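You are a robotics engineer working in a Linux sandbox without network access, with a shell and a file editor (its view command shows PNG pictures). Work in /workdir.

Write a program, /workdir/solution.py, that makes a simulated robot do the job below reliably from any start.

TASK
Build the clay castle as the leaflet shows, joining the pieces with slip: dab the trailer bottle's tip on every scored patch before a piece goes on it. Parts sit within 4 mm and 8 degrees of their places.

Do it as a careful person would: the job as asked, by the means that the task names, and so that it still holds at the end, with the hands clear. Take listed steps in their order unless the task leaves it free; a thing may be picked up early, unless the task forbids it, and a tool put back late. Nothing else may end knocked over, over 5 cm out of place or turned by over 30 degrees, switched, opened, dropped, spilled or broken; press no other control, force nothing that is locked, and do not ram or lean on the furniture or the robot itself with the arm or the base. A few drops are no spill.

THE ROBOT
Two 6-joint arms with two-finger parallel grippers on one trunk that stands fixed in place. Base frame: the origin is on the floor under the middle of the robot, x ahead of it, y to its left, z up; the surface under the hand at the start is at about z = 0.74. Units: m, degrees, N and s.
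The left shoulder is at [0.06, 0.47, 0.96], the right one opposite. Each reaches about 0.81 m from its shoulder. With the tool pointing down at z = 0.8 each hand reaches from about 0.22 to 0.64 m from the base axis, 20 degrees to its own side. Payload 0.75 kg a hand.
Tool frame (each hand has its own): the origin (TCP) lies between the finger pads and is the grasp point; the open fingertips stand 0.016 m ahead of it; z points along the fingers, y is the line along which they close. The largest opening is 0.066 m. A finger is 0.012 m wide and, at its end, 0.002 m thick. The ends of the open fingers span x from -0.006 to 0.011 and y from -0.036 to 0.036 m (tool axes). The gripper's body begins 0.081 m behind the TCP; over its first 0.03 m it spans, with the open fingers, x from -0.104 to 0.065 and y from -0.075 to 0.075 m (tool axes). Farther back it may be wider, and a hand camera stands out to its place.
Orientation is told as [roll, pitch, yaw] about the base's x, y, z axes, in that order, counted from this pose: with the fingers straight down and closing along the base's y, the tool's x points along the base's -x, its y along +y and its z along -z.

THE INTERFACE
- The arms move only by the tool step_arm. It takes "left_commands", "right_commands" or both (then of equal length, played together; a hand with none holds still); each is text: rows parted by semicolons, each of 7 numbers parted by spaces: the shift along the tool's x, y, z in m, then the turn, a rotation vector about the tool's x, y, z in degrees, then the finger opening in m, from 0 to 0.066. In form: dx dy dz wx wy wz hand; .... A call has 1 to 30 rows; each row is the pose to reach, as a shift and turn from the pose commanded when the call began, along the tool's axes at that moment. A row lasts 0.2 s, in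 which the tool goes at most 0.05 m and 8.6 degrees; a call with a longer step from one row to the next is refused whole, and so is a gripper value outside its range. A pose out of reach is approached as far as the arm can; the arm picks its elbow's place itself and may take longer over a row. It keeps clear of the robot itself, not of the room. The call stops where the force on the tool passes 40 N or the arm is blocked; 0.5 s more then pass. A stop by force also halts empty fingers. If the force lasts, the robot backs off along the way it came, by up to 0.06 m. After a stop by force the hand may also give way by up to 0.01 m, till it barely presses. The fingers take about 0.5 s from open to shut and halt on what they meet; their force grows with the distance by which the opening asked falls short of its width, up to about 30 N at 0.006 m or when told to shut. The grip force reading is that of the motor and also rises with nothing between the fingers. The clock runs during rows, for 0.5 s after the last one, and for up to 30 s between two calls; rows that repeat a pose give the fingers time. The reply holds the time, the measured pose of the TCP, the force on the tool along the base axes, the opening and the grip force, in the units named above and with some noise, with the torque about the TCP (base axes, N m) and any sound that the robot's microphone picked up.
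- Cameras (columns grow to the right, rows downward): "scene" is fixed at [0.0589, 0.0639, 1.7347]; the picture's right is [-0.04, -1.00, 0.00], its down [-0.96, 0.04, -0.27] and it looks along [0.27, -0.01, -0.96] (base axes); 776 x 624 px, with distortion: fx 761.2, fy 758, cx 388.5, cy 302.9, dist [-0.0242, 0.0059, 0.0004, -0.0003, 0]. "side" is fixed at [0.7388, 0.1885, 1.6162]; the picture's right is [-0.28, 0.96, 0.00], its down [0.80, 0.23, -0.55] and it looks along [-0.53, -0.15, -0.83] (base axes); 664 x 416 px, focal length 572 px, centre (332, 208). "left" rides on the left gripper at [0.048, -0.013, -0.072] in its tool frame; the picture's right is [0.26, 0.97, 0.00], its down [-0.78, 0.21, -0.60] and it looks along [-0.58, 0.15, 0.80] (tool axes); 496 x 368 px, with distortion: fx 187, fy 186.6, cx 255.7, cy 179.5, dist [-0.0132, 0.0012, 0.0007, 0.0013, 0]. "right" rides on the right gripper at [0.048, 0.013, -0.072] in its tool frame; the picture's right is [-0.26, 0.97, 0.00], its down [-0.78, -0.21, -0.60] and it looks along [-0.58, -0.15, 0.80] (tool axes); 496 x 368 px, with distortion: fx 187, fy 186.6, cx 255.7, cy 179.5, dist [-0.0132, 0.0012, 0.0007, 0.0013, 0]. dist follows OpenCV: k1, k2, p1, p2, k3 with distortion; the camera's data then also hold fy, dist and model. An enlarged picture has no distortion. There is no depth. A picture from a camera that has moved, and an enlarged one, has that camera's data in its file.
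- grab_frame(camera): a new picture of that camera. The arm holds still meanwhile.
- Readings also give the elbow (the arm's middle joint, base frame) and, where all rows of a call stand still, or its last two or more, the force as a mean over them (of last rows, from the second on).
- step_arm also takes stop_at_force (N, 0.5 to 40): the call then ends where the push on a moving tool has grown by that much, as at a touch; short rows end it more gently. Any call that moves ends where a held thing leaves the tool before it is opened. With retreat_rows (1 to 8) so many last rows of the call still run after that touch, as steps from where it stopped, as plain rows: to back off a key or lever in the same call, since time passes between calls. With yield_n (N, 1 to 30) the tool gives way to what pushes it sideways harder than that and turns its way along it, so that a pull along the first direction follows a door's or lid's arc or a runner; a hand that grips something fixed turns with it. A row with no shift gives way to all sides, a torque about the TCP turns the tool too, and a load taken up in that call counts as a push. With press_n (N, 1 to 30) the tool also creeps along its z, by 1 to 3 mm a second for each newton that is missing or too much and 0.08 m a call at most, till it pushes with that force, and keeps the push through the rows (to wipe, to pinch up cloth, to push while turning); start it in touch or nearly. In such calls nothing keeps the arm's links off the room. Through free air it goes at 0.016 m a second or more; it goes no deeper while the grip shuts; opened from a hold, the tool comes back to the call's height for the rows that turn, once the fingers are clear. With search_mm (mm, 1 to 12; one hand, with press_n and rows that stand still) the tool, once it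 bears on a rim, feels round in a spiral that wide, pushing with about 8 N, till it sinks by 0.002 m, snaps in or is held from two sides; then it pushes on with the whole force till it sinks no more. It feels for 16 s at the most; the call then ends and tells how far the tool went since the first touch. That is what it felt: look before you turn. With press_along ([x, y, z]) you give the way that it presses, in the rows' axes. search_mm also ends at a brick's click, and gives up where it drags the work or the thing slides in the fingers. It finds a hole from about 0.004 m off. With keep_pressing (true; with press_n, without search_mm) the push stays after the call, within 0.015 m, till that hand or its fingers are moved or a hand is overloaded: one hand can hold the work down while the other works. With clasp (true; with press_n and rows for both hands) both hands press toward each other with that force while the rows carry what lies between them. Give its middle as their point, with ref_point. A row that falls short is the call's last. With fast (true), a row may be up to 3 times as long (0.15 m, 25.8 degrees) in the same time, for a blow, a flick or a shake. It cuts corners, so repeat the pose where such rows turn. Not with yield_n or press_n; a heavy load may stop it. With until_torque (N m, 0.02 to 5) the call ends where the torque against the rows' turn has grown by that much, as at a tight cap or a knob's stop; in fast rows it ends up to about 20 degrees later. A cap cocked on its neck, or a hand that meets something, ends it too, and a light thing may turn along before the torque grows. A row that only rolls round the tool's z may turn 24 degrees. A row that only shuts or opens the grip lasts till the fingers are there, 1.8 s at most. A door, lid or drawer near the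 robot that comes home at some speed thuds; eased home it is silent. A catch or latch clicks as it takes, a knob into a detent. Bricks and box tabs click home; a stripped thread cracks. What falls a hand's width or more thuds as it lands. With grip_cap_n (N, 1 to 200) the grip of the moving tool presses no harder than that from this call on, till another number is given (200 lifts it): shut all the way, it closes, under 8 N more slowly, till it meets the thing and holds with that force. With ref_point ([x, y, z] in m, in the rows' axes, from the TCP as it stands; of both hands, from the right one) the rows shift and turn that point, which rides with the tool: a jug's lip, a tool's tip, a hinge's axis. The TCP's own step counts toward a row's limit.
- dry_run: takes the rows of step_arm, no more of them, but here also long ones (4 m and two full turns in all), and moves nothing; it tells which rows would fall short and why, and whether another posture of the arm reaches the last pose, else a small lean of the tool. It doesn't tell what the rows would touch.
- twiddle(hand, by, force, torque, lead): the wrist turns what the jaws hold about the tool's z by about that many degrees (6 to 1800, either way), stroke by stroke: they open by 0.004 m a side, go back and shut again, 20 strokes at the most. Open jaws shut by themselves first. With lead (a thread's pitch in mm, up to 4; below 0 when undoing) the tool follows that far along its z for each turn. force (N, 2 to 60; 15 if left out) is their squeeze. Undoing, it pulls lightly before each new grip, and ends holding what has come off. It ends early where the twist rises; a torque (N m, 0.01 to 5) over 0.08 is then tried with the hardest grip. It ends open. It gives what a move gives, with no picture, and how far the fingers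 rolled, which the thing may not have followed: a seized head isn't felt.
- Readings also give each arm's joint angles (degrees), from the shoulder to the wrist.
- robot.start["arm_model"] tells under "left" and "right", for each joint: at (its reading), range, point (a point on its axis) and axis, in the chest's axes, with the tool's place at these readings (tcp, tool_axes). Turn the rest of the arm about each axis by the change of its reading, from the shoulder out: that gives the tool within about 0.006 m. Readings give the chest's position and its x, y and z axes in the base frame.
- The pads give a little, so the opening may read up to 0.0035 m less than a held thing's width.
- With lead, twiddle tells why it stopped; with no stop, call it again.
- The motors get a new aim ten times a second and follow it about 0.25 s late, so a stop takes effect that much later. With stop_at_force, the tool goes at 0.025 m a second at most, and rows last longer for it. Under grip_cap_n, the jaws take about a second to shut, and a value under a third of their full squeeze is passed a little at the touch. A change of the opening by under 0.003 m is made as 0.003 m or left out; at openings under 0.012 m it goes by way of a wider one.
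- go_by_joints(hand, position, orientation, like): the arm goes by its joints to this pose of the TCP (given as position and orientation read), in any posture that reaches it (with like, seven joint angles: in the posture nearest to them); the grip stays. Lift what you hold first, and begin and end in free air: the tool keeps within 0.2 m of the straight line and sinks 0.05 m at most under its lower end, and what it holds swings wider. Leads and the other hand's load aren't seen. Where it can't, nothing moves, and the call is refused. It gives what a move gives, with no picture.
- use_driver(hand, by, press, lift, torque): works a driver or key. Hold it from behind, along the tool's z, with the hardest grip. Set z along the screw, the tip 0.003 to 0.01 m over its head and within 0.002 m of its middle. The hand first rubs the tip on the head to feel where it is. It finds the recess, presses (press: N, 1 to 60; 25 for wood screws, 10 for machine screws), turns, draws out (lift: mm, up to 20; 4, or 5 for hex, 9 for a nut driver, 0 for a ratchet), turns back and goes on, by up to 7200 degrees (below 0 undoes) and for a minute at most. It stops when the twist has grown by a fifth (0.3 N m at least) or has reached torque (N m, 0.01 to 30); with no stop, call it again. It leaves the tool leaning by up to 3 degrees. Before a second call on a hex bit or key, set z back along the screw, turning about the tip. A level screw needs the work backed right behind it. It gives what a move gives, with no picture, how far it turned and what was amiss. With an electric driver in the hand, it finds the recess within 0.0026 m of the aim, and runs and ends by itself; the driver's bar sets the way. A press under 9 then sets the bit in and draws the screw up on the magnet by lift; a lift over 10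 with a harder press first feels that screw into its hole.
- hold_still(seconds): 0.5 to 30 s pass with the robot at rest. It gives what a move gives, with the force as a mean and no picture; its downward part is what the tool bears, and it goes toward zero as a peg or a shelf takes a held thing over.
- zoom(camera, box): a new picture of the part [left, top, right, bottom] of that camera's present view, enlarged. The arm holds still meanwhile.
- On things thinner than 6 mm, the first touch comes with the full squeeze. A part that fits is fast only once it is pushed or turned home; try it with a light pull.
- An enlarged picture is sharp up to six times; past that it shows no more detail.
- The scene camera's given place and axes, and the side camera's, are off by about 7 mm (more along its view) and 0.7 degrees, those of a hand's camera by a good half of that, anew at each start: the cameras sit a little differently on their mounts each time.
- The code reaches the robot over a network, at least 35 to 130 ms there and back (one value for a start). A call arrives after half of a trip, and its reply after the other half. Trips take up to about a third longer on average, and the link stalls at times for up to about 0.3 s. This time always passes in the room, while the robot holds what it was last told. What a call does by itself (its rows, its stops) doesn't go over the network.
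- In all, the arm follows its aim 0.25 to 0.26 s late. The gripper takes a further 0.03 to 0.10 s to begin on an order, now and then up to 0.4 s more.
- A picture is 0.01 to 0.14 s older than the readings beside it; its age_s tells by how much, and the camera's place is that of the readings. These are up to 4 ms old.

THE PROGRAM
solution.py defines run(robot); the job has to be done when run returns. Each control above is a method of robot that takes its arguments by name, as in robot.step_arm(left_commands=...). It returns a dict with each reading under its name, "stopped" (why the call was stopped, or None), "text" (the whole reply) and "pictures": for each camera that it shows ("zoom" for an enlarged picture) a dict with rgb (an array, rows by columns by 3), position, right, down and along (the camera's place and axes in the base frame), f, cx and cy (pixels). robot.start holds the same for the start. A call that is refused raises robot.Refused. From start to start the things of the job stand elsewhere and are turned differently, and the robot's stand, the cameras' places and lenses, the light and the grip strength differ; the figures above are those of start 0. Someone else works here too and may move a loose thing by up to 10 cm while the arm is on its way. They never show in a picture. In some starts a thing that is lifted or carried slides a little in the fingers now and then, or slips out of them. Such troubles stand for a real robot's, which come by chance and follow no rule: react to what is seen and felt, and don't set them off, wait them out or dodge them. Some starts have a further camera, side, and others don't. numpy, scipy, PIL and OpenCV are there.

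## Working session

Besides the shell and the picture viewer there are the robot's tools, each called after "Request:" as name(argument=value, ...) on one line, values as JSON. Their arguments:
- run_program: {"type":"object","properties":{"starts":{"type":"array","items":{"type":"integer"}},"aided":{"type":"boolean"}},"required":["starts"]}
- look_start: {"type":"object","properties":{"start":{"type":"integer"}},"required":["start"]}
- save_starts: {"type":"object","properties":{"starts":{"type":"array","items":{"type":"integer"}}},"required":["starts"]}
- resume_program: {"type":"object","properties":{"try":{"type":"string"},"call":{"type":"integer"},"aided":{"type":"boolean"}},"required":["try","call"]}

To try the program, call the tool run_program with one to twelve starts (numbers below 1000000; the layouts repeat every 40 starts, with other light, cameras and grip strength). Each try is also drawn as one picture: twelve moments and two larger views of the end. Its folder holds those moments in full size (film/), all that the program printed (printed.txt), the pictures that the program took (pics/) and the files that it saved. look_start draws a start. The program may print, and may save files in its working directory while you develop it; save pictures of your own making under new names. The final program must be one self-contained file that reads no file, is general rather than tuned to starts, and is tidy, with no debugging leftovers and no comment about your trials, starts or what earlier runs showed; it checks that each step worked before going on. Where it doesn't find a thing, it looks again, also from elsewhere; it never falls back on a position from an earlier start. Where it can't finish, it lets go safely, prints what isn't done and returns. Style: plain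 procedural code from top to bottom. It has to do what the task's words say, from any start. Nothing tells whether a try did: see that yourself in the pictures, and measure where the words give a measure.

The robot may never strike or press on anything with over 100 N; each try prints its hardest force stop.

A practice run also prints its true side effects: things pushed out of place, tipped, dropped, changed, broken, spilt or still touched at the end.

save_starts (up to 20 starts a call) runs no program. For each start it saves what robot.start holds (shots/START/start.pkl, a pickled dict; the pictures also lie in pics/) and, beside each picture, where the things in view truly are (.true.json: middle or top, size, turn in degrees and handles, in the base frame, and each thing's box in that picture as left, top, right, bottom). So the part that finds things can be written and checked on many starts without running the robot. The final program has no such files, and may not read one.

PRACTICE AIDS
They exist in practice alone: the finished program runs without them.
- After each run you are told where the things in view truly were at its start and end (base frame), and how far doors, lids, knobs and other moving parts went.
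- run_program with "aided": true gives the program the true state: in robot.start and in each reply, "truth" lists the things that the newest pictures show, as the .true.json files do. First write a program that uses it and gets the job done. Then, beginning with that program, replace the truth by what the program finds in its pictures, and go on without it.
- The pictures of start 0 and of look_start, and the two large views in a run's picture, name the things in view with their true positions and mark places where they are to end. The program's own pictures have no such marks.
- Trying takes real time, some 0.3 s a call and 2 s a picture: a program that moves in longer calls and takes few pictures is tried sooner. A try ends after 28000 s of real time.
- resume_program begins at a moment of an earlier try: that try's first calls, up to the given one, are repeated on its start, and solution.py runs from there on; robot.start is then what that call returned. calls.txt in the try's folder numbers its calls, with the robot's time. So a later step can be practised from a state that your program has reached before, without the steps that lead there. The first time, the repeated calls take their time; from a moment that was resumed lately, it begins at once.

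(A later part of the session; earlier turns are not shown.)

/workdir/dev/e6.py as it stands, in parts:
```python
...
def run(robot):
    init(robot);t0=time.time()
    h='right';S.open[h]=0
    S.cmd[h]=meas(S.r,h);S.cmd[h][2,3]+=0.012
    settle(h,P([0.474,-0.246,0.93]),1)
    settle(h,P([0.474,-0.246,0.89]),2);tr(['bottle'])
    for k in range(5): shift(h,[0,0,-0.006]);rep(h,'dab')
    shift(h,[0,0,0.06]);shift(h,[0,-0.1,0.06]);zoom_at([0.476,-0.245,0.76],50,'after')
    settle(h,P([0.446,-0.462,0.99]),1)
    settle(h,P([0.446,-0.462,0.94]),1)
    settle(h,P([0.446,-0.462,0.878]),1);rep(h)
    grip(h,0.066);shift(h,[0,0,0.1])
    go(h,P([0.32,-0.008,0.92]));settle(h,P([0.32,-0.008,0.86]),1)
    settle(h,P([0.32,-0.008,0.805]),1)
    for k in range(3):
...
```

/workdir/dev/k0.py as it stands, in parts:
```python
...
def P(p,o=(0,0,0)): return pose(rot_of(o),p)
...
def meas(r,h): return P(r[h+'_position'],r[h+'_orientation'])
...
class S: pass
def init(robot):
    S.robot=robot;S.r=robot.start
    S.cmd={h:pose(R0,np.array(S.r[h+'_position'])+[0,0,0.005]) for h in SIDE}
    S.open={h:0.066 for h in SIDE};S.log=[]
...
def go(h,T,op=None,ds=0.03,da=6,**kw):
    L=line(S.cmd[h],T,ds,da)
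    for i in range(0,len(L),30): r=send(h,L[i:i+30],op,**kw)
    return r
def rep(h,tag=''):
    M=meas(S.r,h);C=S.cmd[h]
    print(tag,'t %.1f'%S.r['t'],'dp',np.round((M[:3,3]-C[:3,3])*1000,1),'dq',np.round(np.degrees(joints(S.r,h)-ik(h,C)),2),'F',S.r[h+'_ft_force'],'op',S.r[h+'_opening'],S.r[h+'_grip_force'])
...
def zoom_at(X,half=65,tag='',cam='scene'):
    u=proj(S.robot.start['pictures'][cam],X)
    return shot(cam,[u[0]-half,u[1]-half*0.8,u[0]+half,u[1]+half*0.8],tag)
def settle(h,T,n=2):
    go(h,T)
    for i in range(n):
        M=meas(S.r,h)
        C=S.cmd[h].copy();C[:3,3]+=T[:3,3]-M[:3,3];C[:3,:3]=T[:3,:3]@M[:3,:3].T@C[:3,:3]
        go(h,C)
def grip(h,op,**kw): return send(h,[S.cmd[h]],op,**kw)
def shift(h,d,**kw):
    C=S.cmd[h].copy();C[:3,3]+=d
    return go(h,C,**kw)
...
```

Request:
resume_program(try="runs/006_start3", call=54, aided=true)

```text
start 3: the program crashed; ended at 246 s after 6 calls; force stops 0; side effects: slip trailer is still touched; picture: runs/013_start3/film.png
truly, at the start (base frame, m): castle floor middle [0.476, -0.177, 0.753], turned -90.0 degrees; gate wall middle [0.432, 0.013, 0.776], turned -90.0 degrees; window wall middle [0.504, -0.002, 0.776], turned -90.0 degrees; short wall middle [0.446, 0.134, 0.776], turned 51.0 degrees; round tower middle [0.32, -0.008, 0.783], turned -97.0 degrees; cone roof middle [0.311, -0.145, 0.769], turned -2.0 degrees; short wall middle [0.38, -0.18, 0.776], turned 119.0 degrees; round tower middle [0.342, 0.087, 0.783], turned 176.0 degrees; cone roof middle [0.33, -0.47, 0.769], turned 34.0 degrees; battlement roof middle [0.338, -0.293, 0.758], turned 90.0 degrees; square turret middle [0.53, -0.31, 0.762], turned -64.0 degrees; pyramid spire middle [0.433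, -0.38, 0.765], turned 15.0 degrees; slip trailer bottle middle [0.451, -0.462, 0.829], turned -90.0 degrees; trailer stand middle [0.451, -0.462, 0.786], turned -90.0 degrees; clay pieces board middle [0.422, -0.177, 0.744], turned -90.0 degrees; castle leaflet middle [0.672, -0.19, 0.873], turned -90.0 degrees
truly, at the end (base frame, m): castle floor middle [0.476, -0.177, 0.753], turned -90.0 degrees; gate wall middle [0.432, 0.013, 0.776], turned -90.0 degrees; window wall middle [0.504, -0.002, 0.776], turned -90.0 degrees; short wall middle [0.446, 0.134, 0.776], turned 51.0 degrees; round tower middle [0.32, -0.008, 0.783], turned -97.0 degrees; cone roof middle [0.311, -0.145, 0.769], turned -2.0 degrees; short wall middle [0.38, -0.18, 0.776], turned 119.0 degrees; round tower middle [0.342, 0.087, 0.783], turned 176.0 degrees; cone roof middle [0.33, -0.47, 0.769], turned 34.0 degrees; battlement roof middle [0.338, -0.293, 0.758], turned 90.0 degrees; square turret middle [0.53, -0.31, 0.762], turned -64.0 degrees; pyramid spire middle [0.433, -0.38, 0.765], turned 15.0 degrees; slip trailer bottle middle [0.474, -0.249, 0.848], turned -92.0 degrees; clay pieces board middle [0.422, -0.177, 0.744], turned -90.0 degrees; castle leaflet middle [0.672, -0.19, 0.873], turned -90.0 degrees; trailer stand middle [0.446, -0.462, 0.786], turned -90.0 degrees
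Traceback (most recent call last):
  File "solution.py", line 99, in run
    settle(h,P([0.474,-0.246,0.89]),2);tr(['bottle'])
                                       ~~^^^^^^^^^^^^
  File "solution.py", line 92, in tr
    if show: print('t %.0f'%r['t'],[(t['name'],t['centre'],t['yaw'],t['tilt']) for t in L])
                            ~^^^^^
KeyError: 't'
```

```bash
cd /workdir; sed -i "s/'t %.0f'%r\['t'\]/'t %.0f'%S.r['t']/" dev/e6.py; cat dev/k0.py dev/e6.py > solution.py
```

```text
(no output)
```

Request:
resume_program(try="runs/006_start3", call=54, aided=true)

```text
start 3: the program crashed; ended at 252 s after 13 calls; force stops 0; side effects: slip trailer is still touched; picture: runs/014_start3/film.png
truly, at the start (base frame, m): castle floor middle [0.476, -0.177, 0.753], turned -90.0 degrees; gate wall middle [0.432, 0.013, 0.776], turned -90.0 degrees; window wall middle [0.504, -0.002, 0.776], turned -90.0 degrees; short wall middle [0.446, 0.134, 0.776], turned 51.0 degrees; round tower middle [0.32, -0.008, 0.783], turned -97.0 degrees; cone roof middle [0.311, -0.145, 0.769], turned -2.0 degrees; short wall middle [0.38, -0.18, 0.776], turned 119.0 degrees; round tower middle [0.342, 0.087, 0.783], turned 176.0 degrees; cone roof middle [0.33, -0.47, 0.769], turned 34.0 degrees; battlement roof middle [0.338, -0.293, 0.758], turned 90.0 degrees; square turret middle [0.53, -0.31, 0.762], turned -64.0 degrees; pyramid spire middle [0.433, -0.38, 0.765], turned 15.0 degrees; slip trailer bottle middle [0.451, -0.462, 0.829], turned -90.0 degrees; trailer stand middle [0.451, -0.462, 0.786], turned -90.0 degrees; clay pieces board middle [0.422, -0.177, 0.744], turned -90.0 degrees; castle leaflet middle [0.672, -0.19, 0.873],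 turned -90.0 degrees
truly, at the end (base frame, m): castle floor middle [0.476, -0.177, 0.753], turned -90.0 degrees; gate wall middle [0.432, 0.013, 0.776], turned -90.0 degrees; window wall middle [0.504, -0.002, 0.776], turned -90.0 degrees; short wall middle [0.446, 0.134, 0.776], turned 51.0 degrees; round tower middle [0.32, -0.008, 0.783], turned -97.0 degrees; cone roof middle [0.311, -0.145, 0.769], turned -2.0 degrees; short wall middle [0.38, -0.18, 0.776], turned 119.0 degrees; round tower middle [0.342, 0.087, 0.783], turned 176.0 degrees; cone roof middle [0.33, -0.47, 0.769], turned 34.0 degrees; battlement roof middle [0.338, -0.293, 0.758], turned 90.0 degrees; square turret middle [0.53, -0.31, 0.762], turned -64.0 degrees; pyramid spire middle [0.433, -0.38, 0.765], turned 15.0 degrees; slip trailer bottle middle [0.474, -0.344, 0.936], turned -93.0 degrees; trailer stand middle [0.446, -0.462, 0.786], turned -90.0 degrees; castle leaflet middle [0.672, -0.19, 0.873], turned -90.0 degrees; clay pieces board middle [0.422, -0.177, 0.744], turned -90.0 degrees
t 246 [('slip trailer bottle', [0.472, -0.249, 0.847], -92.0, 3)]
dab t 246.5 dp [  1.5  -0.8 -10.7] dq [-0.01  0.83  0.73 -0.38 -1.69  0.53] F [1.4, 0.2, -1.0] op 0.0367 23.2
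dab t 247.3 dp [ 2.6 -0.2 -6.2] dq [-0.01  0.41  0.5  -0.38 -1.65  0.44] F [1.5, 1.4, 0.2] op 0.0367 23.6
dab t 248.2 dp [ 3.5  0.1 -5.6] dq [-0.01  0.47  0.41 -0.39 -1.72  0.45] F [0.7, 0.7, 1.5] op 0.0367 23.5
dab t 249.0 dp [ 3.1 -0.1 -6.1] dq [-0.01  0.42  0.53 -0.39 -1.79  0.46] F [1.2, 0.5, 1.8] op 0.0367 23.8
dab t 249.8 dp [ 3.4  0.1 -5.9] dq [-0.01  0.55  0.39 -0.39 -1.68  0.48] F [0.3, 0.9, 1.6] op 0.0367 23.9
Traceback (most recent call last):
  File "solution.py", line 101, in run
    shift(h,[0,0,0.06]);shift(h,[0,-0.1,0.06]);zoom_at([0.476,-0.245,0.76],50,'after')
                                               ~~~~~~~^^^^^^^^^^^^^^^^^^^^^^^^^^^^^^^^
  File "solution.py", line 72, in zoom_at
    u=proj(S.robot.start['pictures'][cam],X)
           ~~~~~~~~~~~~~~~~~~~~~~~~~^^^^^
KeyError: 'scene'
```

```bash
cd /workdir; sed -i "s/zoom_at(\[0.476,-0.245,0.76\],50,'after')/S.robot.start['pictures']['scene']=shot('scene');zoom_at([0.476,-0.245,0.76],50,'after')/; s/for k in range(5): shift(h,\[0,0,-0.006\])/for k in range(7): shift(h,[0,0,-0.006])/; s/settle(h,P(\[0.474,-0.246,0.93\]),1)/settle(h,P([0.476,-0.243,0.93]),1)/; s/settle(h,P(\[0.474,-0.246,0.89\]),2)/settle(h,P([0.476,-0.243,0.89]),2)/" dev/e6.py; cat dev/k0.py dev/e6.py > solution.py
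```

```text
(no output)
```

Request:
resume_program(try="runs/006_start3", call=54, aided=true)

```text
start 3: the program ran to its end; ended at 346 s after 88 calls; force stops 0; side effects: none; picture: runs/015_start3/film.png
truly, at the start (base frame, m): castle floor middle [0.476, -0.177, 0.753], turned -90.0 degrees; gate wall middle [0.432, 0.013, 0.776], turned -90.0 degrees; window wall middle [0.504, -0.002, 0.776], turned -90.0 degrees; short wall middle [0.446, 0.134, 0.776], turned 51.0 degrees; round tower middle [0.32, -0.008, 0.783], turned -97.0 degrees; cone roof middle [0.311, -0.145, 0.769], turned -2.0 degrees; short wall middle [0.38, -0.18, 0.776], turned 119.0 degrees; round tower middle [0.342, 0.087, 0.783], turned 176.0 degrees; cone roof middle [0.33, -0.47, 0.769], turned 34.0 degrees; battlement roof middle [0.338, -0.293, 0.758], turned 90.0 degrees; square turret middle [0.53, -0.31, 0.762], turned -64.0 degrees; pyramid spire middle [0.433, -0.38, 0.765], turned 15.0 degrees; slip trailer bottle middle [0.451, -0.462, 0.829], turned -90.0 degrees; trailer stand middle [0.451, -0.462, 0.786], turned -90.0 degrees; clay pieces board middle [0.422, -0.177, 0.744], turned -90.0 degrees; castle leaflet middle [0.672, -0.19, 0.873], turned -90.0 degrees
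truly, at the end (base frame, m): castle floor middle [0.476, -0.179, 0.753], turned -91.0 degrees; gate wall middle [0.432, 0.014, 0.776], turned -90.0 degrees; window wall middle [0.504, -0.002, 0.776], turned -90.0 degrees; short wall middle [0.447, 0.134, 0.776], turned 51.0 degrees; round tower middle [0.486, -0.245, 0.794], turned -98.0 degrees; cone roof middle [0.311, -0.145, 0.769], turned -2.0 degrees; short wall middle [0.381, -0.18, 0.776], turned 119.0 degrees; round tower middle [0.342, 0.087, 0.783], turned 176.0 degrees; cone roof middle [0.33, -0.47, 0.769], turned 34.0 degrees; battlement roof middle [0.338, -0.293, 0.758], turned 90.0 degrees; square turret middle [0.53, -0.31, 0.762], turned -64.0 degrees; pyramid spire middle [0.433, -0.38, 0.765], turned 15.0 degrees; clay pieces board middle [0.423, -0.176, 0.744], turned -90.0 degrees; castle leaflet middle [0.672, -0.19, 0.873], turned -90.0 degrees; trailer stand middle [0.444, -0.462, 0.786], turned -89.0 degrees; slip trailer bottle middle [0.442, -0.463, 0.829], turned -94.0 degrees
.783], 176.0, 0)]
t 286 [('round tower', [0.482, -0.246, 0.799], -97.0, 4), ('round tower', [0.342, 0.087, 0.783], 176.0, 0)]
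t 287 [('round tower', [0.481, -0.246, 0.795], -97.0, 4), ('round tower', [0.342, 0.087, 0.783], 176.0, 0)]
t 288 [('round tower', [0.481, -0.246, 0.794], -97.0, 4), ('round tower', [0.342, 0.087, 0.783], 176.0, 0)]
down t 289.2 dp [ 2.1  0.6 -3.6] dq [ 0.05  0.51 -0.19 -0.32 -0.75  0.38] F [-6.8, -2.8, 5.7] op 0.0348 23.5

down t 290.1 dp [2.4 1.  0. ] dq [ 0.05  0.19 -0.31 -0.32 -0.32  0.38] F [-7.8, -4.6, 11.2] op 0.0348 23.7

down t 290.9 dp [3.1 1.4 3.4] dq [ 0.05 -0.23 -0.42 -0.23 -0.08  0.39] F [-7.3, -2.8, 15.3] op 0.0348 24.1

down t 291.7 dp [5.4 2.7 7.2] dq [ 0.05 -0.56 -0.52 -0.33 -0.36  0.39] F [-7.9, -3.9, 19.4] op 0.0348 24.2

down t 292.5 dp [ 6.4  2.8 10.2] dq [ 0.05 -0.8  -0.7  -0.33 -0.04  0.4 ] F [-9.6, -4.4, 21.7] op 0.0348 24.0

down t 293.3 dp [ 7.5  3.  10.3] dq [-0.05 -0.74 -0.88 -0.33 -0.02  0.4 ] F [-8.9, -4.4, 22.6] op 0.0351 24.1

t 293 [('castle floor', [0.476, -0.177, 0.753], -90.0, 0), ('round tower', [0.486, -0.243, 0.793], -97.0, 1), ('round tower', [0.342, 0.087, 0.783], 176.0, 0)]
t 299 [('castle floor', [0.477, -0.176, 0.753], -90.0, 0), ('round tower', [0.486, -0.243, 0.793], -97.0, 0), ('round tower', [0.342, 0.087, 0.783], 176.0, 0)]
t 306 [('castle floor', [0.477, -0.178, 0.753], -90.0, 0), ('round tower', [0.486, -0.244, 0.793], -97.0, 0), ('round tower', [0.342, 0.087, 0.783], 176.0, 0)]
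pull t 307.1 dp [ -3.   -2.4 -23.5] dq [-0.05  2.67  0.28 -0.21 -1.38  0.35] F [0.2, 0.0, -4.3] op 0.0348 23.6
t 307 [('castle floor', [0.475, -0.178, 0.753], -90.0, 0), ('round tower', [0.478, -0.248, 0.812], -98.0, 2), ('round tower', [0.342, 0.087, 0.783], 176.0, 0)]
t 310 [('castle floor', [0.475, -0.178, 0.753], -90.0, 0), ('round tower', [0.486, -0.244, 0.794], -97.0, 0), ('round tower', [0.342, 0.087, 0.783], 176.0, 0)]
t 342 [('castle floor', [0.475, -0.178, 0.753], -90.0, 0), ('round tower', [0.486, -0.244, 0.794], -97.0, 0), ('round tower', [0.342, 0.087, 0.783], 176.0, 0)]
pull t 343.2 dp [ -4.2  -3.  -25.8] dq [ 0.15  2.77  0.68 -0.51 -1.58  0.45] F [4.7, 2.3, -7.1] op 0.0348 23.8
t 343 [('castle floor', [0.468, -0.184, 0.771], -91.0, 1), ('round tower', [0.478, -0.249, 0.812], -98.0, 1), ('round tower', [0.342, 0.087, 0.783], 176.0, 0)]
t 345 [('castle floor', [0.476, -0.179, 0.753], -91.0, 0), ('round tower', [0.486, -0.245, 0.794], -98.0, 0), ('round tower', [0.342, 0.087, 0.783], 176.0, 0)]
```

```bash
cd /workdir; cat > dev/e7.py <<'EOF'
def tr(names,show=True):
    r=S.robot.grab_frame(camera='side')
    L=[t for t in r['truth'] if any(n in t['name'] for n in names) and t['centre'][1]<-0.15]
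    if show: print('t %.0f'%S.r['t'],[(t['name'][-5:],t['centre'],t['yaw'],t['tilt']) for t in L])
    return L
def run(robot):
    init(robot);t0=time.time()
    h='right';S.open[h]=0
    S.cmd[h]=meas(S.r,h);S.cmd[h][2,3]+=0.012
    settle(h,P([0.446,-0.462,0.99]),1)
    settle(h,P([0.446,-0.462,0.94]),1)
    settle(h,P([0.446,-0.462,0.878]),1)
    grip(h,0.066);shift(h,[0,0,0.1])
    for k in range(6): robot.hold_still(seconds=30)
    go(h,P([0.32,-0.008,0.92]));settle(h,P([0.32,-0.008,0.86]),1)
    settle(h,P([0.32,-0.008,0.805]),1)
    for k in range(3):
        grip(h,0);r=shift(h,[0,0,0.08])
        if S.r[h+'_opening']>0.03: break
        grip(h,0.066);settle(h,P([0.32,-0.012,0.86]),1);settle(h,P([0.32,-0.012,0.80]),1)
    settle(h,P([0.474,-0.246,0.87]),0)
    settle(h,P([0.474,-0.246,0.83]),2)
    F=tr(['floor'])[0]['centre'];goal=np.array([F[0]+0.0065,F[1]-0.0683,0.793])
    for k in range(14):
        T=tr(['tower'],False)[0]
        d=goal-T['centre'];d[2]=max(d[2],-0.004)
        if abs(d).max()<0.0016: break
        if abs(d[:2]).max()>0.003 and T['centre'][2]<0.799: d[2]=0.002
        shift(h,d*0.9)
    rep(h);tr(['tower','floor'])
    for w in (15,25,40):
        grip(h,0.066);S.r=robot.hold_still(seconds=w/2);S.r=robot.hold_still(seconds=w/2);tr(['tower','floor'])
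        grip(h,0);shift(h,[0,0,0.03]);tr(['tower','floor'])
        shift(h,[0,0,-0.03]);rep(h)
    grip(h,0.066)
EOF
cat dev/k0.py dev/e7.py > solution.py
```

```text
(no output)
```

Request:
resume_program(try="runs/006_start3", call=54, aided=true)

```text
start 3: the program ran to its end; ended at 560 s after 77 calls; force stops 0; side effects: none; picture: runs/016_start3/film.png
truly, at the start (base frame, m): castle floor middle [0.476, -0.177, 0.753], turned -90.0 degrees; gate wall middle [0.432, 0.013, 0.776], turned -90.0 degrees; window wall middle [0.504, -0.002, 0.776], turned -90.0 degrees; short wall middle [0.446, 0.134, 0.776], turned 51.0 degrees; round tower middle [0.32, -0.008, 0.783], turned -97.0 degrees; cone roof middle [0.311, -0.145, 0.769], turned -2.0 degrees; short wall middle [0.38, -0.18, 0.776], turned 119.0 degrees; round tower middle [0.342, 0.087, 0.783], turned 176.0 degrees; cone roof middle [0.33, -0.47, 0.769], turned 34.0 degrees; battlement roof middle [0.338, -0.293, 0.758], turned 90.0 degrees; square turret middle [0.53, -0.31, 0.762], turned -64.0 degrees; pyramid spire middle [0.433, -0.38, 0.765], turned 15.0 degrees; slip trailer bottle middle [0.451, -0.462, 0.829], turned -90.0 degrees; trailer stand middle [0.451, -0.462, 0.786], turned -90.0 degrees; clay pieces board middle [0.422, -0.177, 0.744], turned -90.0 degrees; castle leaflet middle [0.672, -0.19, 0.873], turned -90.0 degrees
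truly, at the end (base frame, m): castle floor middle [0.476, -0.177, 0.753], turned -90.0 degrees; gate wall middle [0.432, 0.013, 0.776], turned -90.0 degrees; window wall middle [0.504, -0.002, 0.776], turned -90.0 degrees; short wall middle [0.446, 0.134, 0.776], turned 51.0 degrees; round tower middle [0.484, -0.243, 0.793], turned -97.0 degrees; cone roof middle [0.311, -0.145, 0.769], turned -2.0 degrees; short wall middle [0.38, -0.18, 0.776], turned 119.0 degrees; round tower middle [0.342, 0.087, 0.783], turned 176.0 degrees; cone roof middle [0.33, -0.47, 0.769], turned 34.0 degrees; battlement roof middle [0.338, -0.293, 0.758], turned 90.0 degrees; square turret middle [0.53, -0.31, 0.762], turned -64.0 degrees; pyramid spire middle [0.433, -0.38, 0.765], turned 15.0 degrees; clay pieces board middle [0.422, -0.177, 0.744], turned -90.0 degrees; castle leaflet middle [0.672, -0.19, 0.873], turned -90.0 degrees; trailer stand middle [0.446, -0.462, 0.786], turned -90.0 degrees; slip trailer bottle middle [0.445, -0.463, 0.829], turned -92.0 degrees
t 449 [('floor', [0.476, -0.177, 0.753], -90.0, 0)]
 t 460.4 dp [ 7.  -1.8 -4.1] dq [-0.4   0.74 -0.42 -0.4  -1.3  -0.26] F [1.2, 0.6, 4.3] op 0.0351 24.3
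t 460 [('floor', [0.476, -0.177, 0.753], -90.0, 0), ('tower', [0.483, -0.244, 0.794], -98.0, 3)]
t 478 [('floor', [0.476, -0.177, 0.753], -90.0, 0), ('tower', [0.483, -0.242, 0.793], -98.0, 0)]
t 481 [('floor', [0.476, -0.177, 0.753], -90.0, 0), ('tower', [0.477, -0.247, 0.81], -97.0, 2)]
 t 481.8 dp [ 5.5 -0.8 -7.3] dq [-0.2   1.34 -0.82 -0.5  -0.8   0.04] F [-2.5, -2.0, 1.0] op 0.0348 24.0
t 509 [('floor', [0.476, -0.177, 0.753], -90.0, 0), ('tower', [0.484, -0.242, 0.793], -98.0, 0)]
t 512 [('floor', [0.476, -0.177, 0.753], -90.0, 0), ('tower', [0.478, -0.246, 0.81], -98.0, 2)]
 t 513.4 dp [ 4.7 -1.3 -5.6] dq [-0.2   0.74 -0.12 -0.6  -1.5   0.04] F [0.3, -0.1, 1.8] op 0.0348 24.2
t 556 [('floor', [0.476, -0.177, 0.753], -90.0, 0), ('tower', [0.482, -0.243, 0.793], -98.0, 0)]
t 558 [('floor', [0.476, -0.177, 0.753], -90.0, 0), ('tower', [0.477, -0.247, 0.812], -97.0, 2)]
 t 559.0 dp [ 4.3 -1.2 -2.3] dq [-0.2   0.34 -0.12 -0.6  -0.9   0.14] F [0.8, -0.1, 1.5] op 0.0348 23.9
```

```bash
cd /workdir; cat > dev/e8.py <<'EOF'
import os
def tr(names,show=False):
    r=S.robot.zoom(camera='scene',box=[0,0,*S.robot.start['pictures']['scene']['rgb'].shape[1::-1]]) if 0 else S.robot.grab_frame(camera='scene')
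    L=[t for t in r['truth'] if any(n in t['name'] for n in names) and t['centre'][1]<-0.15]
    if not L:
        r=S.robot.grab_frame(camera='right');L=[t for t in r['truth'] if any(n in t['name'] for n in names) and t['centre'][1]<-0.15]
    return L
def trh(name):
    for c in ('right','scene'):
        L=[t for t in S.robot.grab_frame(camera=c)['truth'] if name in t['name'] and t['centre'][1]<-0.15]
        if L: return L[0]
def servo(h,name,goal,tol=0.0016,n=14):
    for k in range(n):
        T=trh(name)
        d=goal-T['centre'];high=-d[2];d[2]=max(d[2],-0.005)
        if abs(d).max()<tol: break
        if abs(d[:2]).max()>0.0025 and high<0.006: d[2]=0.002
        shift(h,d*0.9)
    return T
def run(robot):
    init(robot);rng=np.random.default_rng(int.from_bytes(os.urandom(4),'little'))
    age=rng.choice([0,0,40,90,180]);press=rng.integers(2)
    h='right';go('left',P([0.3,0.5,1.05]))
    settle(h,P([0.38,-0.40,0.98]),0);settle(h,P([0.451,-0.462,0.96]),1);settle(h,P([0.451,-0.462,0.875]),1)
    grip(h,0.0);shift(h,[0,0,0.12]);settle(h,P([0.476,-0.246,0.99]),0);settle(h,P([0.476,-0.246,0.90]),1)
    servo(h,'bottle',np.array([0.4825,-0.2453,0.827]))
    shift(h,[0,0,-0.004]);td=S.r['t'];shift(h,[0,0,0.06]);shift(h,[0,-0.1,0.06]);zoom_at([0.476,-0.245,0.76],50,'after')
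    settle(h,P([0.446,-0.462,0.99]),1)
    settle(h,P([0.446,-0.462,0.94]),1)
    settle(h,P([0.446,-0.462,0.878]),1)
    grip(h,0.066);shift(h,[0,0,0.1])
    for k in range(age//10): robot.hold_still(seconds=10)
    go(h,P([0.32,-0.008,0.92]));settle(h,P([0.32,-0.008,0.86]),1)
    settle(h,P([0.32,-0.008,0.805]),1)
    for k in range(3):
        grip(h,0);r=shift(h,[0,0,0.08])
        if S.r[h+'_opening']>0.03: break
        grip(h,0.066);settle(h,P([0.32,-0.012,0.86]),1);settle(h,P([0.32,-0.012,0.80]),1)
    settle(h,P([0.474,-0.246,0.87]),0)
    settle(h,P([0.474,-0.246,0.835]),1)
    F=trh('floor')['centre'];goal=np.array([F[0]+0.0065-0.002*press,F[1]-0.0683-0.001*press,0.793])
    servo(h,'tower',goal);ts=S.r['t']
    if press:
        shift(h,[0,0,-0.016]);robot.hold_still(seconds=3);f=S.r['right_ft_force'];shift(h,[0,0,0.008])
    else: f=S.r['right_ft_force']
    grip(h,0.066);S.r=robot.hold_still(seconds=20);S.r=robot.hold_still(seconds=20)
    a=trh('tower')['centre'];b=trh('floor')['centre']
    grip(h,0);shift(h,[0,0,0.03]);c=trh('floor')['centre'];d=trh('tower')['centre']
    shift(h,[0,0,-0.03]);grip(h,0.066)
    print('age %.0f press %d'%(ts-td,press),f,'err',np.round((np.array(a)-b-[0.0065,-0.0683,0.04])*1000),'floor z',c[2],'tower z',d[2])
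EOF
cat dev/k0.py dev/e8.py > solution.py
```

```text
(no output)
```

Request:
run_program(starts=[3,43,83,123,163,203,243,283,323,363], aided=true)

```text
start 3: the program ran to its end; ended at 153 s after 82 calls; force stops 0; side effects: none; picture: runs/017_start3/film.png
truly, at the start (base frame, m): castle floor middle [0.476, -0.177, 0.753], turned -90.0 degrees; gate wall middle [0.432, 0.013, 0.776], turned -90.0 degrees; window wall middle [0.504, -0.002, 0.776], turned -90.0 degrees; short wall middle [0.446, 0.134, 0.776], turned 51.0 degrees; round tower middle [0.32, -0.008, 0.783], turned -97.0 degrees; cone roof middle [0.311, -0.145, 0.769], turned -2.0 degrees; short wall middle [0.38, -0.18, 0.776], turned 119.0 degrees; round tower middle [0.342, 0.087, 0.783], turned 176.0 degrees; cone roof middle [0.33, -0.47, 0.769], turned 34.0 degrees; battlement roof middle [0.338, -0.293, 0.758], turned 90.0 degrees; square turret middle [0.53, -0.31, 0.762], turned -64.0 degrees; pyramid spire middle [0.433, -0.38, 0.765], turned 15.0 degrees; slip trailer bottle middle [0.451, -0.462, 0.829], turned -90.0 degrees; trailer stand middle [0.451, -0.462, 0.786], turned -90.0 degrees; clay pieces board middle [0.422, -0.177, 0.744], turned -90.0 degrees; castle leaflet middle [0.672, -0.19, 0.873], turned -90.0 degrees
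truly, at the end (base frame, m): castle floor middle [0.476, -0.181, 0.753], turned -90.0 degrees; gate wall middle [0.432, 0.013, 0.776], turned -90.0 degrees; window wall middle [0.504, -0.002, 0.776], turned -90.0 degrees; short wall middle [0.446, 0.134, 0.776], turned 51.0 degrees; round tower middle [0.482, -0.249, 0.793], turned -97.0 degrees; cone roof middle [0.311, -0.145, 0.769], turned -2.0 degrees; short wall middle [0.38, -0.18, 0.776], turned 119.0 degrees; round tower middle [0.342, 0.087, 0.783], turned 176.0 degrees; cone roof middle [0.33, -0.47, 0.769], turned 34.0 degrees; battlement roof middle [0.338, -0.293, 0.758], turned 90.0 degrees; square turret middle [0.53, -0.31, 0.762], turned -64.0 degrees; pyramid spire middle [0.433, -0.38, 0.765], turned 15.0 degrees; clay pieces board middle [0.423, -0.176, 0.744], turned -90.0 degrees; castle leaflet middle [0.672, -0.19, 0.873], turned -90.0 degrees; trailer stand middle [0.447, -0.463, 0.786], turned -91.0 degrees; slip trailer bottle middle [0.448, -0.461, 0.829], turned -90.0 degrees
age 77 press 1 [-5.2, -2.8, 19.0] err [-0.  1.  0.] floor z 0.767 tower z 0.809

start 43: the program ran to its end; ended at 295 s after 94 calls; force stops 0; side effects: none; picture: runs/017_start43/film.png
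truly, at the start (base frame, m): castle floor middle [0.476, -0.177, 0.753], turned -90.0 degrees; gate wall middle [0.432, 0.013, 0.776], turned -90.0 degrees; window wall middle [0.504, -0.002, 0.776], turned -90.0 degrees; short wall middle [0.446, 0.134, 0.776], turned 51.0 degrees; round tower middle [0.32, -0.008, 0.783], turned -97.0 degrees; cone roof middle [0.311, -0.145, 0.769], turned -2.0 degrees; short wall middle [0.38, -0.18, 0.776], turned 119.0 degrees; round tower middle [0.342, 0.087, 0.783], turned 176.0 degrees; cone roof middle [0.33, -0.47, 0.769], turned 34.0 degrees; battlement roof middle [0.338, -0.293, 0.758], turned 90.0 degrees; square turret middle [0.53, -0.31, 0.762], turned -64.0 degrees; pyramid spire middle [0.433, -0.38, 0.765], turned 15.0 degrees; slip trailer bottle middle [0.451, -0.462, 0.829], turned -90.0 degrees; trailer stand middle [0.451, -0.462, 0.786], turned -90.0 degrees; clay pieces board middle [0.422, -0.177, 0.744], turned -90.0 degrees; wire scoring tool middle [0.573, 0.109, 0.746], turned -86.0 degrees
truly, at the end (base frame, m): castle floor middle [0.479, -0.179, 0.753], turned -90.0 degrees; gate wall middle [0.432, 0.013, 0.776], turned -90.0 degrees; window wall middle [0.504, -0.002, 0.776], turned -90.0 degrees; short wall middle [0.446, 0.134, 0.776], turned 51.0 degrees; round tower middle [0.485, -0.248, 0.793], turned -98.0 degrees; cone roof middle [0.311, -0.145, 0.769], turned -2.0 degrees; short wall middle [0.38, -0.18, 0.776], turned 119.0 degrees; round tower middle [0.342, 0.087, 0.783], turned 176.0 degrees; cone roof middle [0.33, -0.47, 0.769], turned 34.0 degrees; battlement roof middle [0.338, -0.293, 0.758], turned 90.0 degrees; square turret middle [0.53, -0.31, 0.762], turned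 -64.0 degrees; pyramid spire middle [0.433, -0.38, 0.765], turned 15.0 degrees; clay pieces board middle [0.422, -0.177, 0.744], turned -90.0 degrees; castle leaflet middle [0.672, -0.19, 0.873], turned -90.0 degrees; trailer stand middle [0.447, -0.462, 0.786], turned -89.0 degrees; slip trailer bottle middle [0.445, -0.462, 0.829], turned -91.0 degrees
age 220 press 1 [-1.4, -0.1, 13.7] err [ 1. -1.  0.] floor z 0.765 tower z 0.806

start 83: the program ran to its end; ended at 194 s after 80 calls; force stops 0; side effects: none; picture: runs/017_start83/film.png
truly, at the start (base frame, m): castle floor middle [0.476, -0.177, 0.753], turned -90.0 degrees; gate wall middle [0.432, 0.013, 0.776], turned -90.0 degrees; window wall middle [0.504, -0.002, 0.776], turned -90.0 degrees; short wall middle [0.446, 0.134, 0.776], turned 51.0 degrees; round tower middle [0.32, -0.008, 0.783], turned -97.0 degrees; cone roof middle [0.311, -0.145, 0.769], turned -2.0 degrees; short wall middle [0.38, -0.18, 0.776], turned 119.0 degrees; round tower middle [0.342, 0.087, 0.783], turned 176.0 degrees; cone roof middle [0.33, -0.47, 0.769], turned 34.0 degrees; battlement roof middle [0.338, -0.293, 0.758], turned 90.0 degrees; square turret middle [0.53, -0.31, 0.762], turned -64.0 degrees; pyramid spire middle [0.433, -0.38, 0.765], turned 15.0 degrees; slip trailer bottle middle [0.451, -0.462, 0.829], turned -90.0 degrees; trailer stand middle [0.451, -0.462, 0.786], turned -90.0 degrees; clay pieces board middle [0.422, -0.177, 0.744], turned -90.0 degrees; castle leaflet middle [0.672, -0.19, 0.873], turned -90.0 degrees
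truly, at the end (base frame, m): castle floor middle [0.476, -0.18, 0.753], turned -90.0 degrees; gate wall middle [0.432, 0.013, 0.776], turned -90.0 degrees; window wall middle [0.504, -0.002, 0.776], turned -90.0 degrees; short wall middle [0.446, 0.134, 0.776], turned 51.0 degrees; round tower middle [0.485, -0.246, 0.793], turned -97.0 degrees; cone roof middle [0.311, -0.145, 0.769], turned -2.0 degrees; short wall middle [0.38, -0.18, 0.776], turned 119.0 degrees; round tower middle [0.342, 0.087, 0.783], turned 176.0 degrees; cone roof middle [0.33, -0.47, 0.769], turned 34.0 degrees; battlement roof middle [0.338, -0.293, 0.758], turned 90.0 degrees; square turret middle [0.53, -0.31, 0.762], turned -64.0 degrees; pyramid spire middle [0.433, -0.38, 0.765], turned 15.0 degrees; clay pieces board middle [0.422, -0.177, 0.744], turned -90.0 degrees; castle leaflet middle [0.672, -0.19, 0.873], turned -90.0 degrees; trailer stand middle [0.446, -0.462, 0.786], turned -90.0 degrees; slip trailer bottle middle [0.446, -0.462, 0.829], turned -97.0 degrees
age 126 press 0 [3.4, 3.1, 6.7] err [1. 1. 0.] floor z 0.753 tower z 0.811

start 123: the program ran to its end; ended at 195 s after 82 calls; force stops 0; side effects: none; picture: runs/017_start123/film.png
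truly, at the start (base frame, m): castle floor middle [0.476, -0.177, 0.753], turned -90.0 degrees; gate wall middle [0.432, 0.013, 0.776], turned -90.0 degrees; window wall middle [0.504, -0.002, 0.776], turned -90.0 degrees; short wall middle [0.446, 0.134, 0.776], turned 51.0 degrees; round tower middle [0.32, -0.008, 0.783], turned -97.0 degrees; cone roof middle [0.311, -0.145, 0.769], turned -2.0 degrees; short wall middle [0.38, -0.18, 0.776], turned 119.0 degrees; round tower middle [0.342, 0.087, 0.783], turned 176.0 degrees; cone roof middle [0.33, -0.47, 0.769], turned 34.0 degrees; battlement roof middle [0.338, -0.293, 0.758], turned 90.0 degrees; square turret middle [0.53, -0.31, 0.762], turned -64.0 degrees; pyramid spire middle [0.433, -0.38, 0.765], turned 15.0 degrees; slip trailer bottle middle [0.451, -0.462, 0.829], turned -90.0 degrees; clay pieces board middle [0.422, -0.177, 0.744], turned -90.0 degrees; wire scoring tool middle [0.573, 0.109, 0.746], turned -86.0 degrees; trailer stand middle [0.451, -0.462, 0.786], turned -90.0 degrees
truly, at the end (base frame, m): castle floor middle [0.478, -0.181, 0.753], turned -90.0 degrees; gate wall middle [0.432, 0.013, 0.776], turned -90.0 degrees; window wall middle [0.504, -0.002, 0.776], turned -90.0 degrees; short wall middle [0.446, 0.134, 0.776], turned 51.0 degrees; round tower middle [0.486, -0.248, 0.793], turned -97.0 degrees; cone roof middle [0.311, -0.145, 0.769], turned -2.0 degrees; short wall middle [0.38, -0.18, 0.776], turned 119.0 degrees; round tower middle [0.342, 0.087, 0.783], turned 176.0 degrees; cone roof middle [0.33, -0.47, 0.769], turned 34.0 degrees; battlement roof middle [0.338, -0.293, 0.758], turned 90.0 degrees; square turret middle [0.53, -0.31, 0.762], turned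 -64.0 degrees; pyramid spire middle [0.433, -0.38, 0.765], turned 15.0 degrees; clay pieces board middle [0.422, -0.177, 0.744], turned -90.0 degrees; castle leaflet middle [0.672, -0.19, 0.873], turned -90.0 degrees; trailer stand middle [0.446, -0.463, 0.786], turned -91.0 degrees; slip trailer bottle middle [0.446, -0.462, 0.829], turned -94.0 degrees
age 125 press 0 [5.9, 3.6, 2.7] err [1. 1. 0.] floor z 0.767 tower z 0.808

start 163: the program ran to its end; ended at 103 s after 71 calls; force stops 0; side effects: none; picture: runs/017_start163/film.png
truly, at the start (base frame, m): castle floor middle [0.476, -0.177, 0.753], turned -90.0 degrees; gate wall middle [0.432, 0.013, 0.776], turned -90.0 degrees; window wall middle [0.504, -0.002, 0.776], turned -90.0 degrees; short wall middle [0.446, 0.134, 0.776], turned 51.0 degrees; round tower middle [0.32, -0.008, 0.783], turned -97.0 degrees; cone roof middle [0.311, -0.145, 0.769], turned -2.0 degrees; short wall middle [0.38, -0.18, 0.776], turned 119.0 degrees; round tower middle [0.342, 0.087, 0.783], turned 176.0 degrees; cone roof middle [0.329, -0.47, 0.769], turned 34.0 degrees; battlement roof middle [0.338, -0.293, 0.758], turned 90.0 degrees; square turret middle [0.53, -0.31, 0.762], turned -64.0 degrees; pyramid spire middle [0.433, -0.38, 0.765], turned 15.0 degrees; clay pieces board middle [0.422, -0.177, 0.744], turned -90.0 degrees; slip trailer bottle middle [0.451, -0.462, 0.829], turned -90.0 degrees; wire scoring tool middle [0.573, 0.109, 0.746], turned -86.0 degrees; trailer stand middle [0.451, -0.462, 0.786], turned -90.0 degrees
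truly, at the end (base frame, m): castle floor middle [0.477, -0.182, 0.753], turned -90.0 degrees; gate wall middle [0.432, 0.013, 0.776], turned -90.0 degrees; window wall middle [0.504, -0.002, 0.776], turned -90.0 degrees; short wall middle [0.446, 0.134, 0.776], turned 51.0 degrees; round tower middle [0.483, -0.248, 0.794], turned -97.0 degrees; cone roof middle [0.311, -0.145, 0.769], turned -2.0 degrees; short wall middle [0.38, -0.18, 0.776], turned 119.0 degrees; round tower middle [0.342, 0.087, 0.783], turned 176.0 degrees; cone roof middle [0.329, -0.47, 0.769], turned 34.0 degrees; battlement roof middle [0.338, -0.293, 0.758], turned 90.0 degrees; square turret middle [0.53, -0.31, 0.762], turned -64.0 degrees; pyramid spire middle [0.433, -0.38, 0.765], turned 15.0 degrees; clay pieces board middle [0.422, -0.177, 0.744], turned -90.0 degrees; castle leaflet middle [0.672, -0.19, 0.873], turned -90.0 degrees; trailer stand middle [0.447, -0.462, 0.786], turned -90.0 degrees; slip trailer bottle middle [0.446, -0.463, 0.829], turned -90.0 degrees
age 32 press 0 [2.5, 1.8, 5.1] err [-0.  2.  1.] floor z 0.765 tower z 0.806

start 203: the program ran to its end; ended at 152 s after 78 calls; force stops 0; side effects: none; picture: runs/017_start203/film.png
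truly, at the start (base frame, m): castle floor middle [0.476, -0.177, 0.753], turned -90.0 degrees; gate wall middle [0.432, 0.013, 0.776], turned -90.0 degrees; window wall middle [0.504, -0.002, 0.776], turned -90.0 degrees; short wall middle [0.446, 0.134, 0.776], turned 51.0 degrees; round tower middle [0.32, -0.008, 0.783], turned -97.0 degrees; cone roof middle [0.311, -0.145, 0.769], turned -2.0 degrees; short wall middle [0.38, -0.18, 0.776], turned 119.0 degrees; round tower middle [0.342, 0.087, 0.783], turned 176.0 degrees; cone roof middle [0.33, -0.47, 0.769], turned 34.0 degrees; battlement roof middle [0.338, -0.293, 0.758], turned 90.0 degrees; square turret middle [0.53, -0.31, 0.762], turned -64.0 degrees; pyramid spire middle [0.433, -0.38, 0.765], turned 15.0 degrees; slip trailer bottle middle [0.451, -0.462, 0.829], turned -90.0 degrees; clay pieces board middle [0.422, -0.177, 0.744], turned -90.0 degrees; wire scoring tool middle [0.573, 0.109, 0.746], turned -86.0 degrees; trailer stand middle [0.451, -0.462, 0.786], turned -90.0 degrees
truly, at the end (base frame, m): castle floor middle [0.478, -0.18, 0.753], turned -90.0 degrees; gate wall middle [0.432, 0.013, 0.776], turned -90.0 degrees; window wall middle [0.504, -0.002, 0.776], turned -90.0 degrees; short wall middle [0.446, 0.134, 0.776], turned 51.0 degrees; round tower middle [0.487, -0.247, 0.793], turned -98.0 degrees; cone roof middle [0.311, -0.145, 0.769], turned -2.0 degrees; short wall middle [0.38, -0.18, 0.776], turned 119.0 degrees; round tower middle [0.342, 0.087, 0.783], turned 176.0 degrees; cone roof middle [0.33, -0.47, 0.769], turned 34.0 degrees; battlement roof middle [0.338, -0.293, 0.758], turned 90.0 degrees; square turret middle [0.53, -0.31, 0.762], turned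 -64.0 degrees; pyramid spire middle [0.433, -0.38, 0.765], turned 15.0 degrees; clay pieces board middle [0.423, -0.176, 0.744], turned -90.0 degrees; castle leaflet middle [0.672, -0.19, 0.873], turned -90.0 degrees; trailer stand middle [0.447, -0.463, 0.786], turned -90.0 degrees; slip trailer bottle middle [0.447, -0.464, 0.829], turned -90.0 degrees
age 75 press 1 [-2.9, -0.8, 17.5] err [3. 1. 0.] floor z 0.764 tower z 0.806

start 243: the program ran to its end; ended at 102 s after 73 calls; force stops 0; side effects: none; picture: runs/017_start243/film.png
truly, at the start (base frame, m): castle floor middle [0.476, -0.177, 0.753], turned -90.0 degrees; gate wall middle [0.432, 0.013, 0.776], turned -90.0 degrees; window wall middle [0.504, -0.002, 0.776], turned -90.0 degrees; short wall middle [0.446, 0.134, 0.776], turned 51.0 degrees; round tower middle [0.32, -0.008, 0.783], turned -97.0 degrees; cone roof middle [0.311, -0.145, 0.769], turned -2.0 degrees; short wall middle [0.38, -0.18, 0.776], turned 119.0 degrees; round tower middle [0.342, 0.087, 0.783], turned 176.0 degrees; cone roof middle [0.329, -0.47, 0.769], turned 34.0 degrees; battlement roof middle [0.338, -0.293, 0.758], turned 90.0 degrees; square turret middle [0.53, -0.31, 0.762], turned -64.0 degrees; pyramid spire middle [0.433, -0.38, 0.765], turned 15.0 degrees; slip trailer bottle middle [0.451, -0.462, 0.829], turned -90.0 degrees; trailer stand middle [0.451, -0.462, 0.786], turned -90.0 degrees; clay pieces board middle [0.422, -0.177, 0.744], turned -90.0 degrees; wire scoring tool middle [0.573, 0.109, 0.746], turned -86.0 degrees
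truly, at the end (base frame, m): castle floor middle [0.478, -0.18, 0.753], turned -90.0 degrees; gate wall middle [0.432, 0.013, 0.776], turned -90.0 degrees; window wall middle [0.504, -0.002, 0.776], turned -90.0 degrees; short wall middle [0.446, 0.134, 0.776], turned 51.0 degrees; round tower middle [0.484, -0.249, 0.794], turned -97.0 degrees; cone roof middle [0.311, -0.145, 0.769], turned -2.0 degrees; short wall middle [0.38, -0.18, 0.776], turned 119.0 degrees; round tower middle [0.342, 0.087, 0.783], turned 176.0 degrees; cone roof middle [0.329, -0.47, 0.769], turned 34.0 degrees; battlement roof middle [0.338, -0.293, 0.758], turned 90.0 degrees; square turret middle [0.53, -0.31, 0.762], turned -64.0 degrees; pyramid spire middle [0.433, -0.38, 0.765], turned 15.0 degrees; clay pieces board middle [0.422, -0.177, 0.744], turned -90.0 degrees; castle leaflet middle [0.672, -0.19, 0.873], turned -90.0 degrees; trailer stand middle [0.446, -0.461, 0.786], turned -90.0 degrees; slip trailer bottle middle [0.444, -0.462, 0.829], turned -91.0 degrees
age 31 press 0 [3.9, 1.8, 2.7] err [-0. -1.  1.] floor z 0.763 tower z 0.808

start 283: the program ran to its end; ended at 100 s after 71 calls; force stops 0; side effects: none; picture: runs/017_start283/film.png
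truly, at the start (base frame, m): castle floor middle [0.476, -0.177, 0.753], turned -90.0 degrees; gate wall middle [0.432, 0.013, 0.776], turned -90.0 degrees; window wall middle [0.504, -0.002, 0.776], turned -90.0 degrees; short wall middle [0.446, 0.134, 0.776], turned 51.0 degrees; round tower middle [0.32, -0.008, 0.783], turned -97.0 degrees; cone roof middle [0.311, -0.145, 0.769], turned -2.0 degrees; short wall middle [0.38, -0.18, 0.776], turned 119.0 degrees; round tower middle [0.342, 0.087, 0.783], turned 176.0 degrees; cone roof middle [0.33, -0.47, 0.769], turned 34.0 degrees; battlement roof middle [0.338, -0.293, 0.758], turned 90.0 degrees; square turret middle [0.53, -0.31, 0.762], turned -64.0 degrees; pyramid spire middle [0.433, -0.38, 0.765], turned 15.0 degrees; slip trailer bottle middle [0.451, -0.462, 0.829], turned -90.0 degrees; clay pieces board middle [0.422, -0.177, 0.744], turned -90.0 degrees; wire scoring tool middle [0.573, 0.109, 0.746], turned -86.0 degrees; trailer stand middle [0.451, -0.462, 0.786], turned -90.0 degrees
truly, at the end (base frame, m): castle floor middle [0.476, -0.18, 0.753], turned -91.0 degrees; gate wall middle [0.432, 0.013, 0.776], turned -90.0 degrees; window wall middle [0.504, -0.002, 0.776], turned -90.0 degrees; short wall middle [0.446, 0.134, 0.776], turned 51.0 degrees; round tower middle [0.482, -0.245, 0.794], turned -97.0 degrees; cone roof middle [0.311, -0.145, 0.769], turned -2.0 degrees; short wall middle [0.38, -0.18, 0.776], turned 119.0 degrees; round tower middle [0.342, 0.087, 0.783], turned 176.0 degrees; cone roof middle [0.33, -0.47, 0.769], turned 34.0 degrees; battlement roof middle [0.338, -0.293, 0.758], turned 90.0 degrees; square turret middle [0.53, -0.31, 0.762], turned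 -64.0 degrees; pyramid spire middle [0.433, -0.38, 0.765], turned 15.0 degrees; clay pieces board middle [0.422, -0.177, 0.744], turned -90.0 degrees; castle leaflet middle [0.672, -0.19, 0.873], turned -90.0 degrees; trailer stand middle [0.448, -0.463, 0.786], turned -90.0 degrees; slip trailer bottle middle [0.448, -0.462, 0.829], turned -95.0 degrees
age 30 press 0 [-8.0, -3.5, 3.2] err [-0.  3.  1.] floor z 0.764 tower z 0.806

start 323: the program ran to its end; ended at 204 s after 85 calls; force stops 0; side effects: none; picture: runs/017_start323/film.png
truly, at the start (base frame, m): castle floor middle [0.476, -0.177, 0.753], turned -90.0 degrees; gate wall middle [0.432, 0.013, 0.776], turned -90.0 degrees; window wall middle [0.504, -0.002, 0.776], turned -90.0 degrees; short wall middle [0.446, 0.134, 0.776], turned 51.0 degrees; round tower middle [0.32, -0.008, 0.783], turned -97.0 degrees; cone roof middle [0.311, -0.145, 0.769], turned -2.0 degrees; short wall middle [0.38, -0.18, 0.776], turned 119.0 degrees; round tower middle [0.342, 0.087, 0.783], turned 176.0 degrees; cone roof middle [0.329, -0.47, 0.769], turned 34.0 degrees; battlement roof middle [0.338, -0.293, 0.758], turned 90.0 degrees; square turret middle [0.53, -0.31, 0.762], turned -64.0 degrees; pyramid spire middle [0.433, -0.38, 0.765], turned 15.0 degrees; slip trailer bottle middle [0.451, -0.462, 0.829], turned -90.0 degrees; trailer stand middle [0.451, -0.462, 0.786], turned -90.0 degrees; clay pieces board middle [0.422, -0.177, 0.744], turned -90.0 degrees; wire scoring tool middle [0.573, 0.109, 0.746], turned -86.0 degrees
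truly, at the end (base frame, m): castle floor middle [0.476, -0.181, 0.753], turned -90.0 degrees; gate wall middle [0.432, 0.013, 0.776], turned -90.0 degrees; window wall middle [0.504, -0.002, 0.776], turned -90.0 degrees; short wall middle [0.446, 0.134, 0.776], turned 51.0 degrees; round tower middle [0.485, -0.248, 0.793], turned -98.0 degrees; cone roof middle [0.311, -0.145, 0.769], turned -2.0 degrees; short wall middle [0.38, -0.18, 0.776], turned 119.0 degrees; round tower middle [0.342, 0.087, 0.783], turned 176.0 degrees; cone roof middle [0.33, -0.47, 0.769], turned 34.0 degrees; battlement roof middle [0.338, -0.293, 0.758], turned 90.0 degrees; square turret middle [0.53, -0.31, 0.762], turned -64.0 degrees; pyramid spire middle [0.433, -0.38, 0.765], turned 15.0 degrees; clay pieces board middle [0.422, -0.177, 0.744], turned -90.0 degrees; castle leaflet middle [0.672, -0.19, 0.873], turned -90.0 degrees; trailer stand middle [0.447, -0.462, 0.786], turned -90.0 degrees; slip trailer bottle middle [0.449, -0.463, 0.829], turned -90.0 degrees
age 128 press 1 [-3.2, -0.5, 13.0] err [3. 1. 0.] floor z 0.765 tower z 0.806

start 363: the program ran to its end; ended at 110 s after 76 calls; force stops 0; side effects: none; picture: runs/017_start363/film.png
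truly, at the start (base frame, m): castle floor middle [0.476, -0.177, 0.753], turned -90.0 degrees; gate wall middle [0.432, 0.013, 0.776], turned -90.0 degrees; window wall middle [0.504, -0.002, 0.776], turned -90.0 degrees; short wall middle [0.446, 0.134, 0.776], turned 51.0 degrees; round tower middle [0.32, -0.008, 0.783], turned -97.0 degrees; cone roof middle [0.311, -0.145, 0.769], turned -2.0 degrees; short wall middle [0.38, -0.18, 0.776], turned 119.0 degrees; round tower middle [0.342, 0.087, 0.783], turned 176.0 degrees; cone roof middle [0.33, -0.47, 0.769], turned 34.0 degrees; battlement roof middle [0.338, -0.293, 0.758], turned 90.0 degrees; square turret middle [0.53, -0.31, 0.762], turned -64.0 degrees; pyramid spire middle [0.433, -0.38, 0.765], turned 15.0 degrees; slip trailer bottle middle [0.451, -0.462, 0.829], turned -90.0 degrees; clay pieces board middle [0.422, -0.177, 0.744], turned -90.0 degrees; trailer stand middle [0.451, -0.462, 0.786], turned -90.0 degrees; castle leaflet middle [0.672, -0.19, 0.873], turned -90.0 degrees
truly, at the end (base frame, m): castle floor middle [0.478, -0.18, 0.753], turned -90.0 degrees; gate wall middle [0.432, 0.013, 0.776], turned -90.0 degrees; window wall middle [0.504, -0.002, 0.776], turned -90.0 degrees; short wall middle [0.446, 0.134, 0.776], turned 51.0 degrees; round tower middle [0.485, -0.248, 0.793], turned -98.0 degrees; cone roof middle [0.311, -0.145, 0.769], turned -2.0 degrees; short wall middle [0.38, -0.18, 0.776], turned 119.0 degrees; round tower middle [0.342, 0.087, 0.783], turned 176.0 degrees; cone roof middle [0.33, -0.47, 0.769], turned 34.0 degrees; battlement roof middle [0.338, -0.293, 0.758], turned 90.0 degrees; square turret middle [0.53, -0.31, 0.762], turned -64.0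 degrees; pyramid spire middle [0.433, -0.38, 0.765], turned 15.0 degrees; clay pieces board middle [0.423, -0.176, 0.744], turned -90.0 degrees; castle leaflet middle [0.672, -0.19, 0.873], turned -90.0 degrees; trailer stand middle [0.446, -0.463, 0.786], turned -90.0 degrees; slip trailer bottle middle [0.444, -0.462, 0.829], turned -94.0 degrees
age 34 press 1 [-3.5, -1.4, 18.1] err [1. 0. 0.] floor z 0.764 tower z 0.806
```

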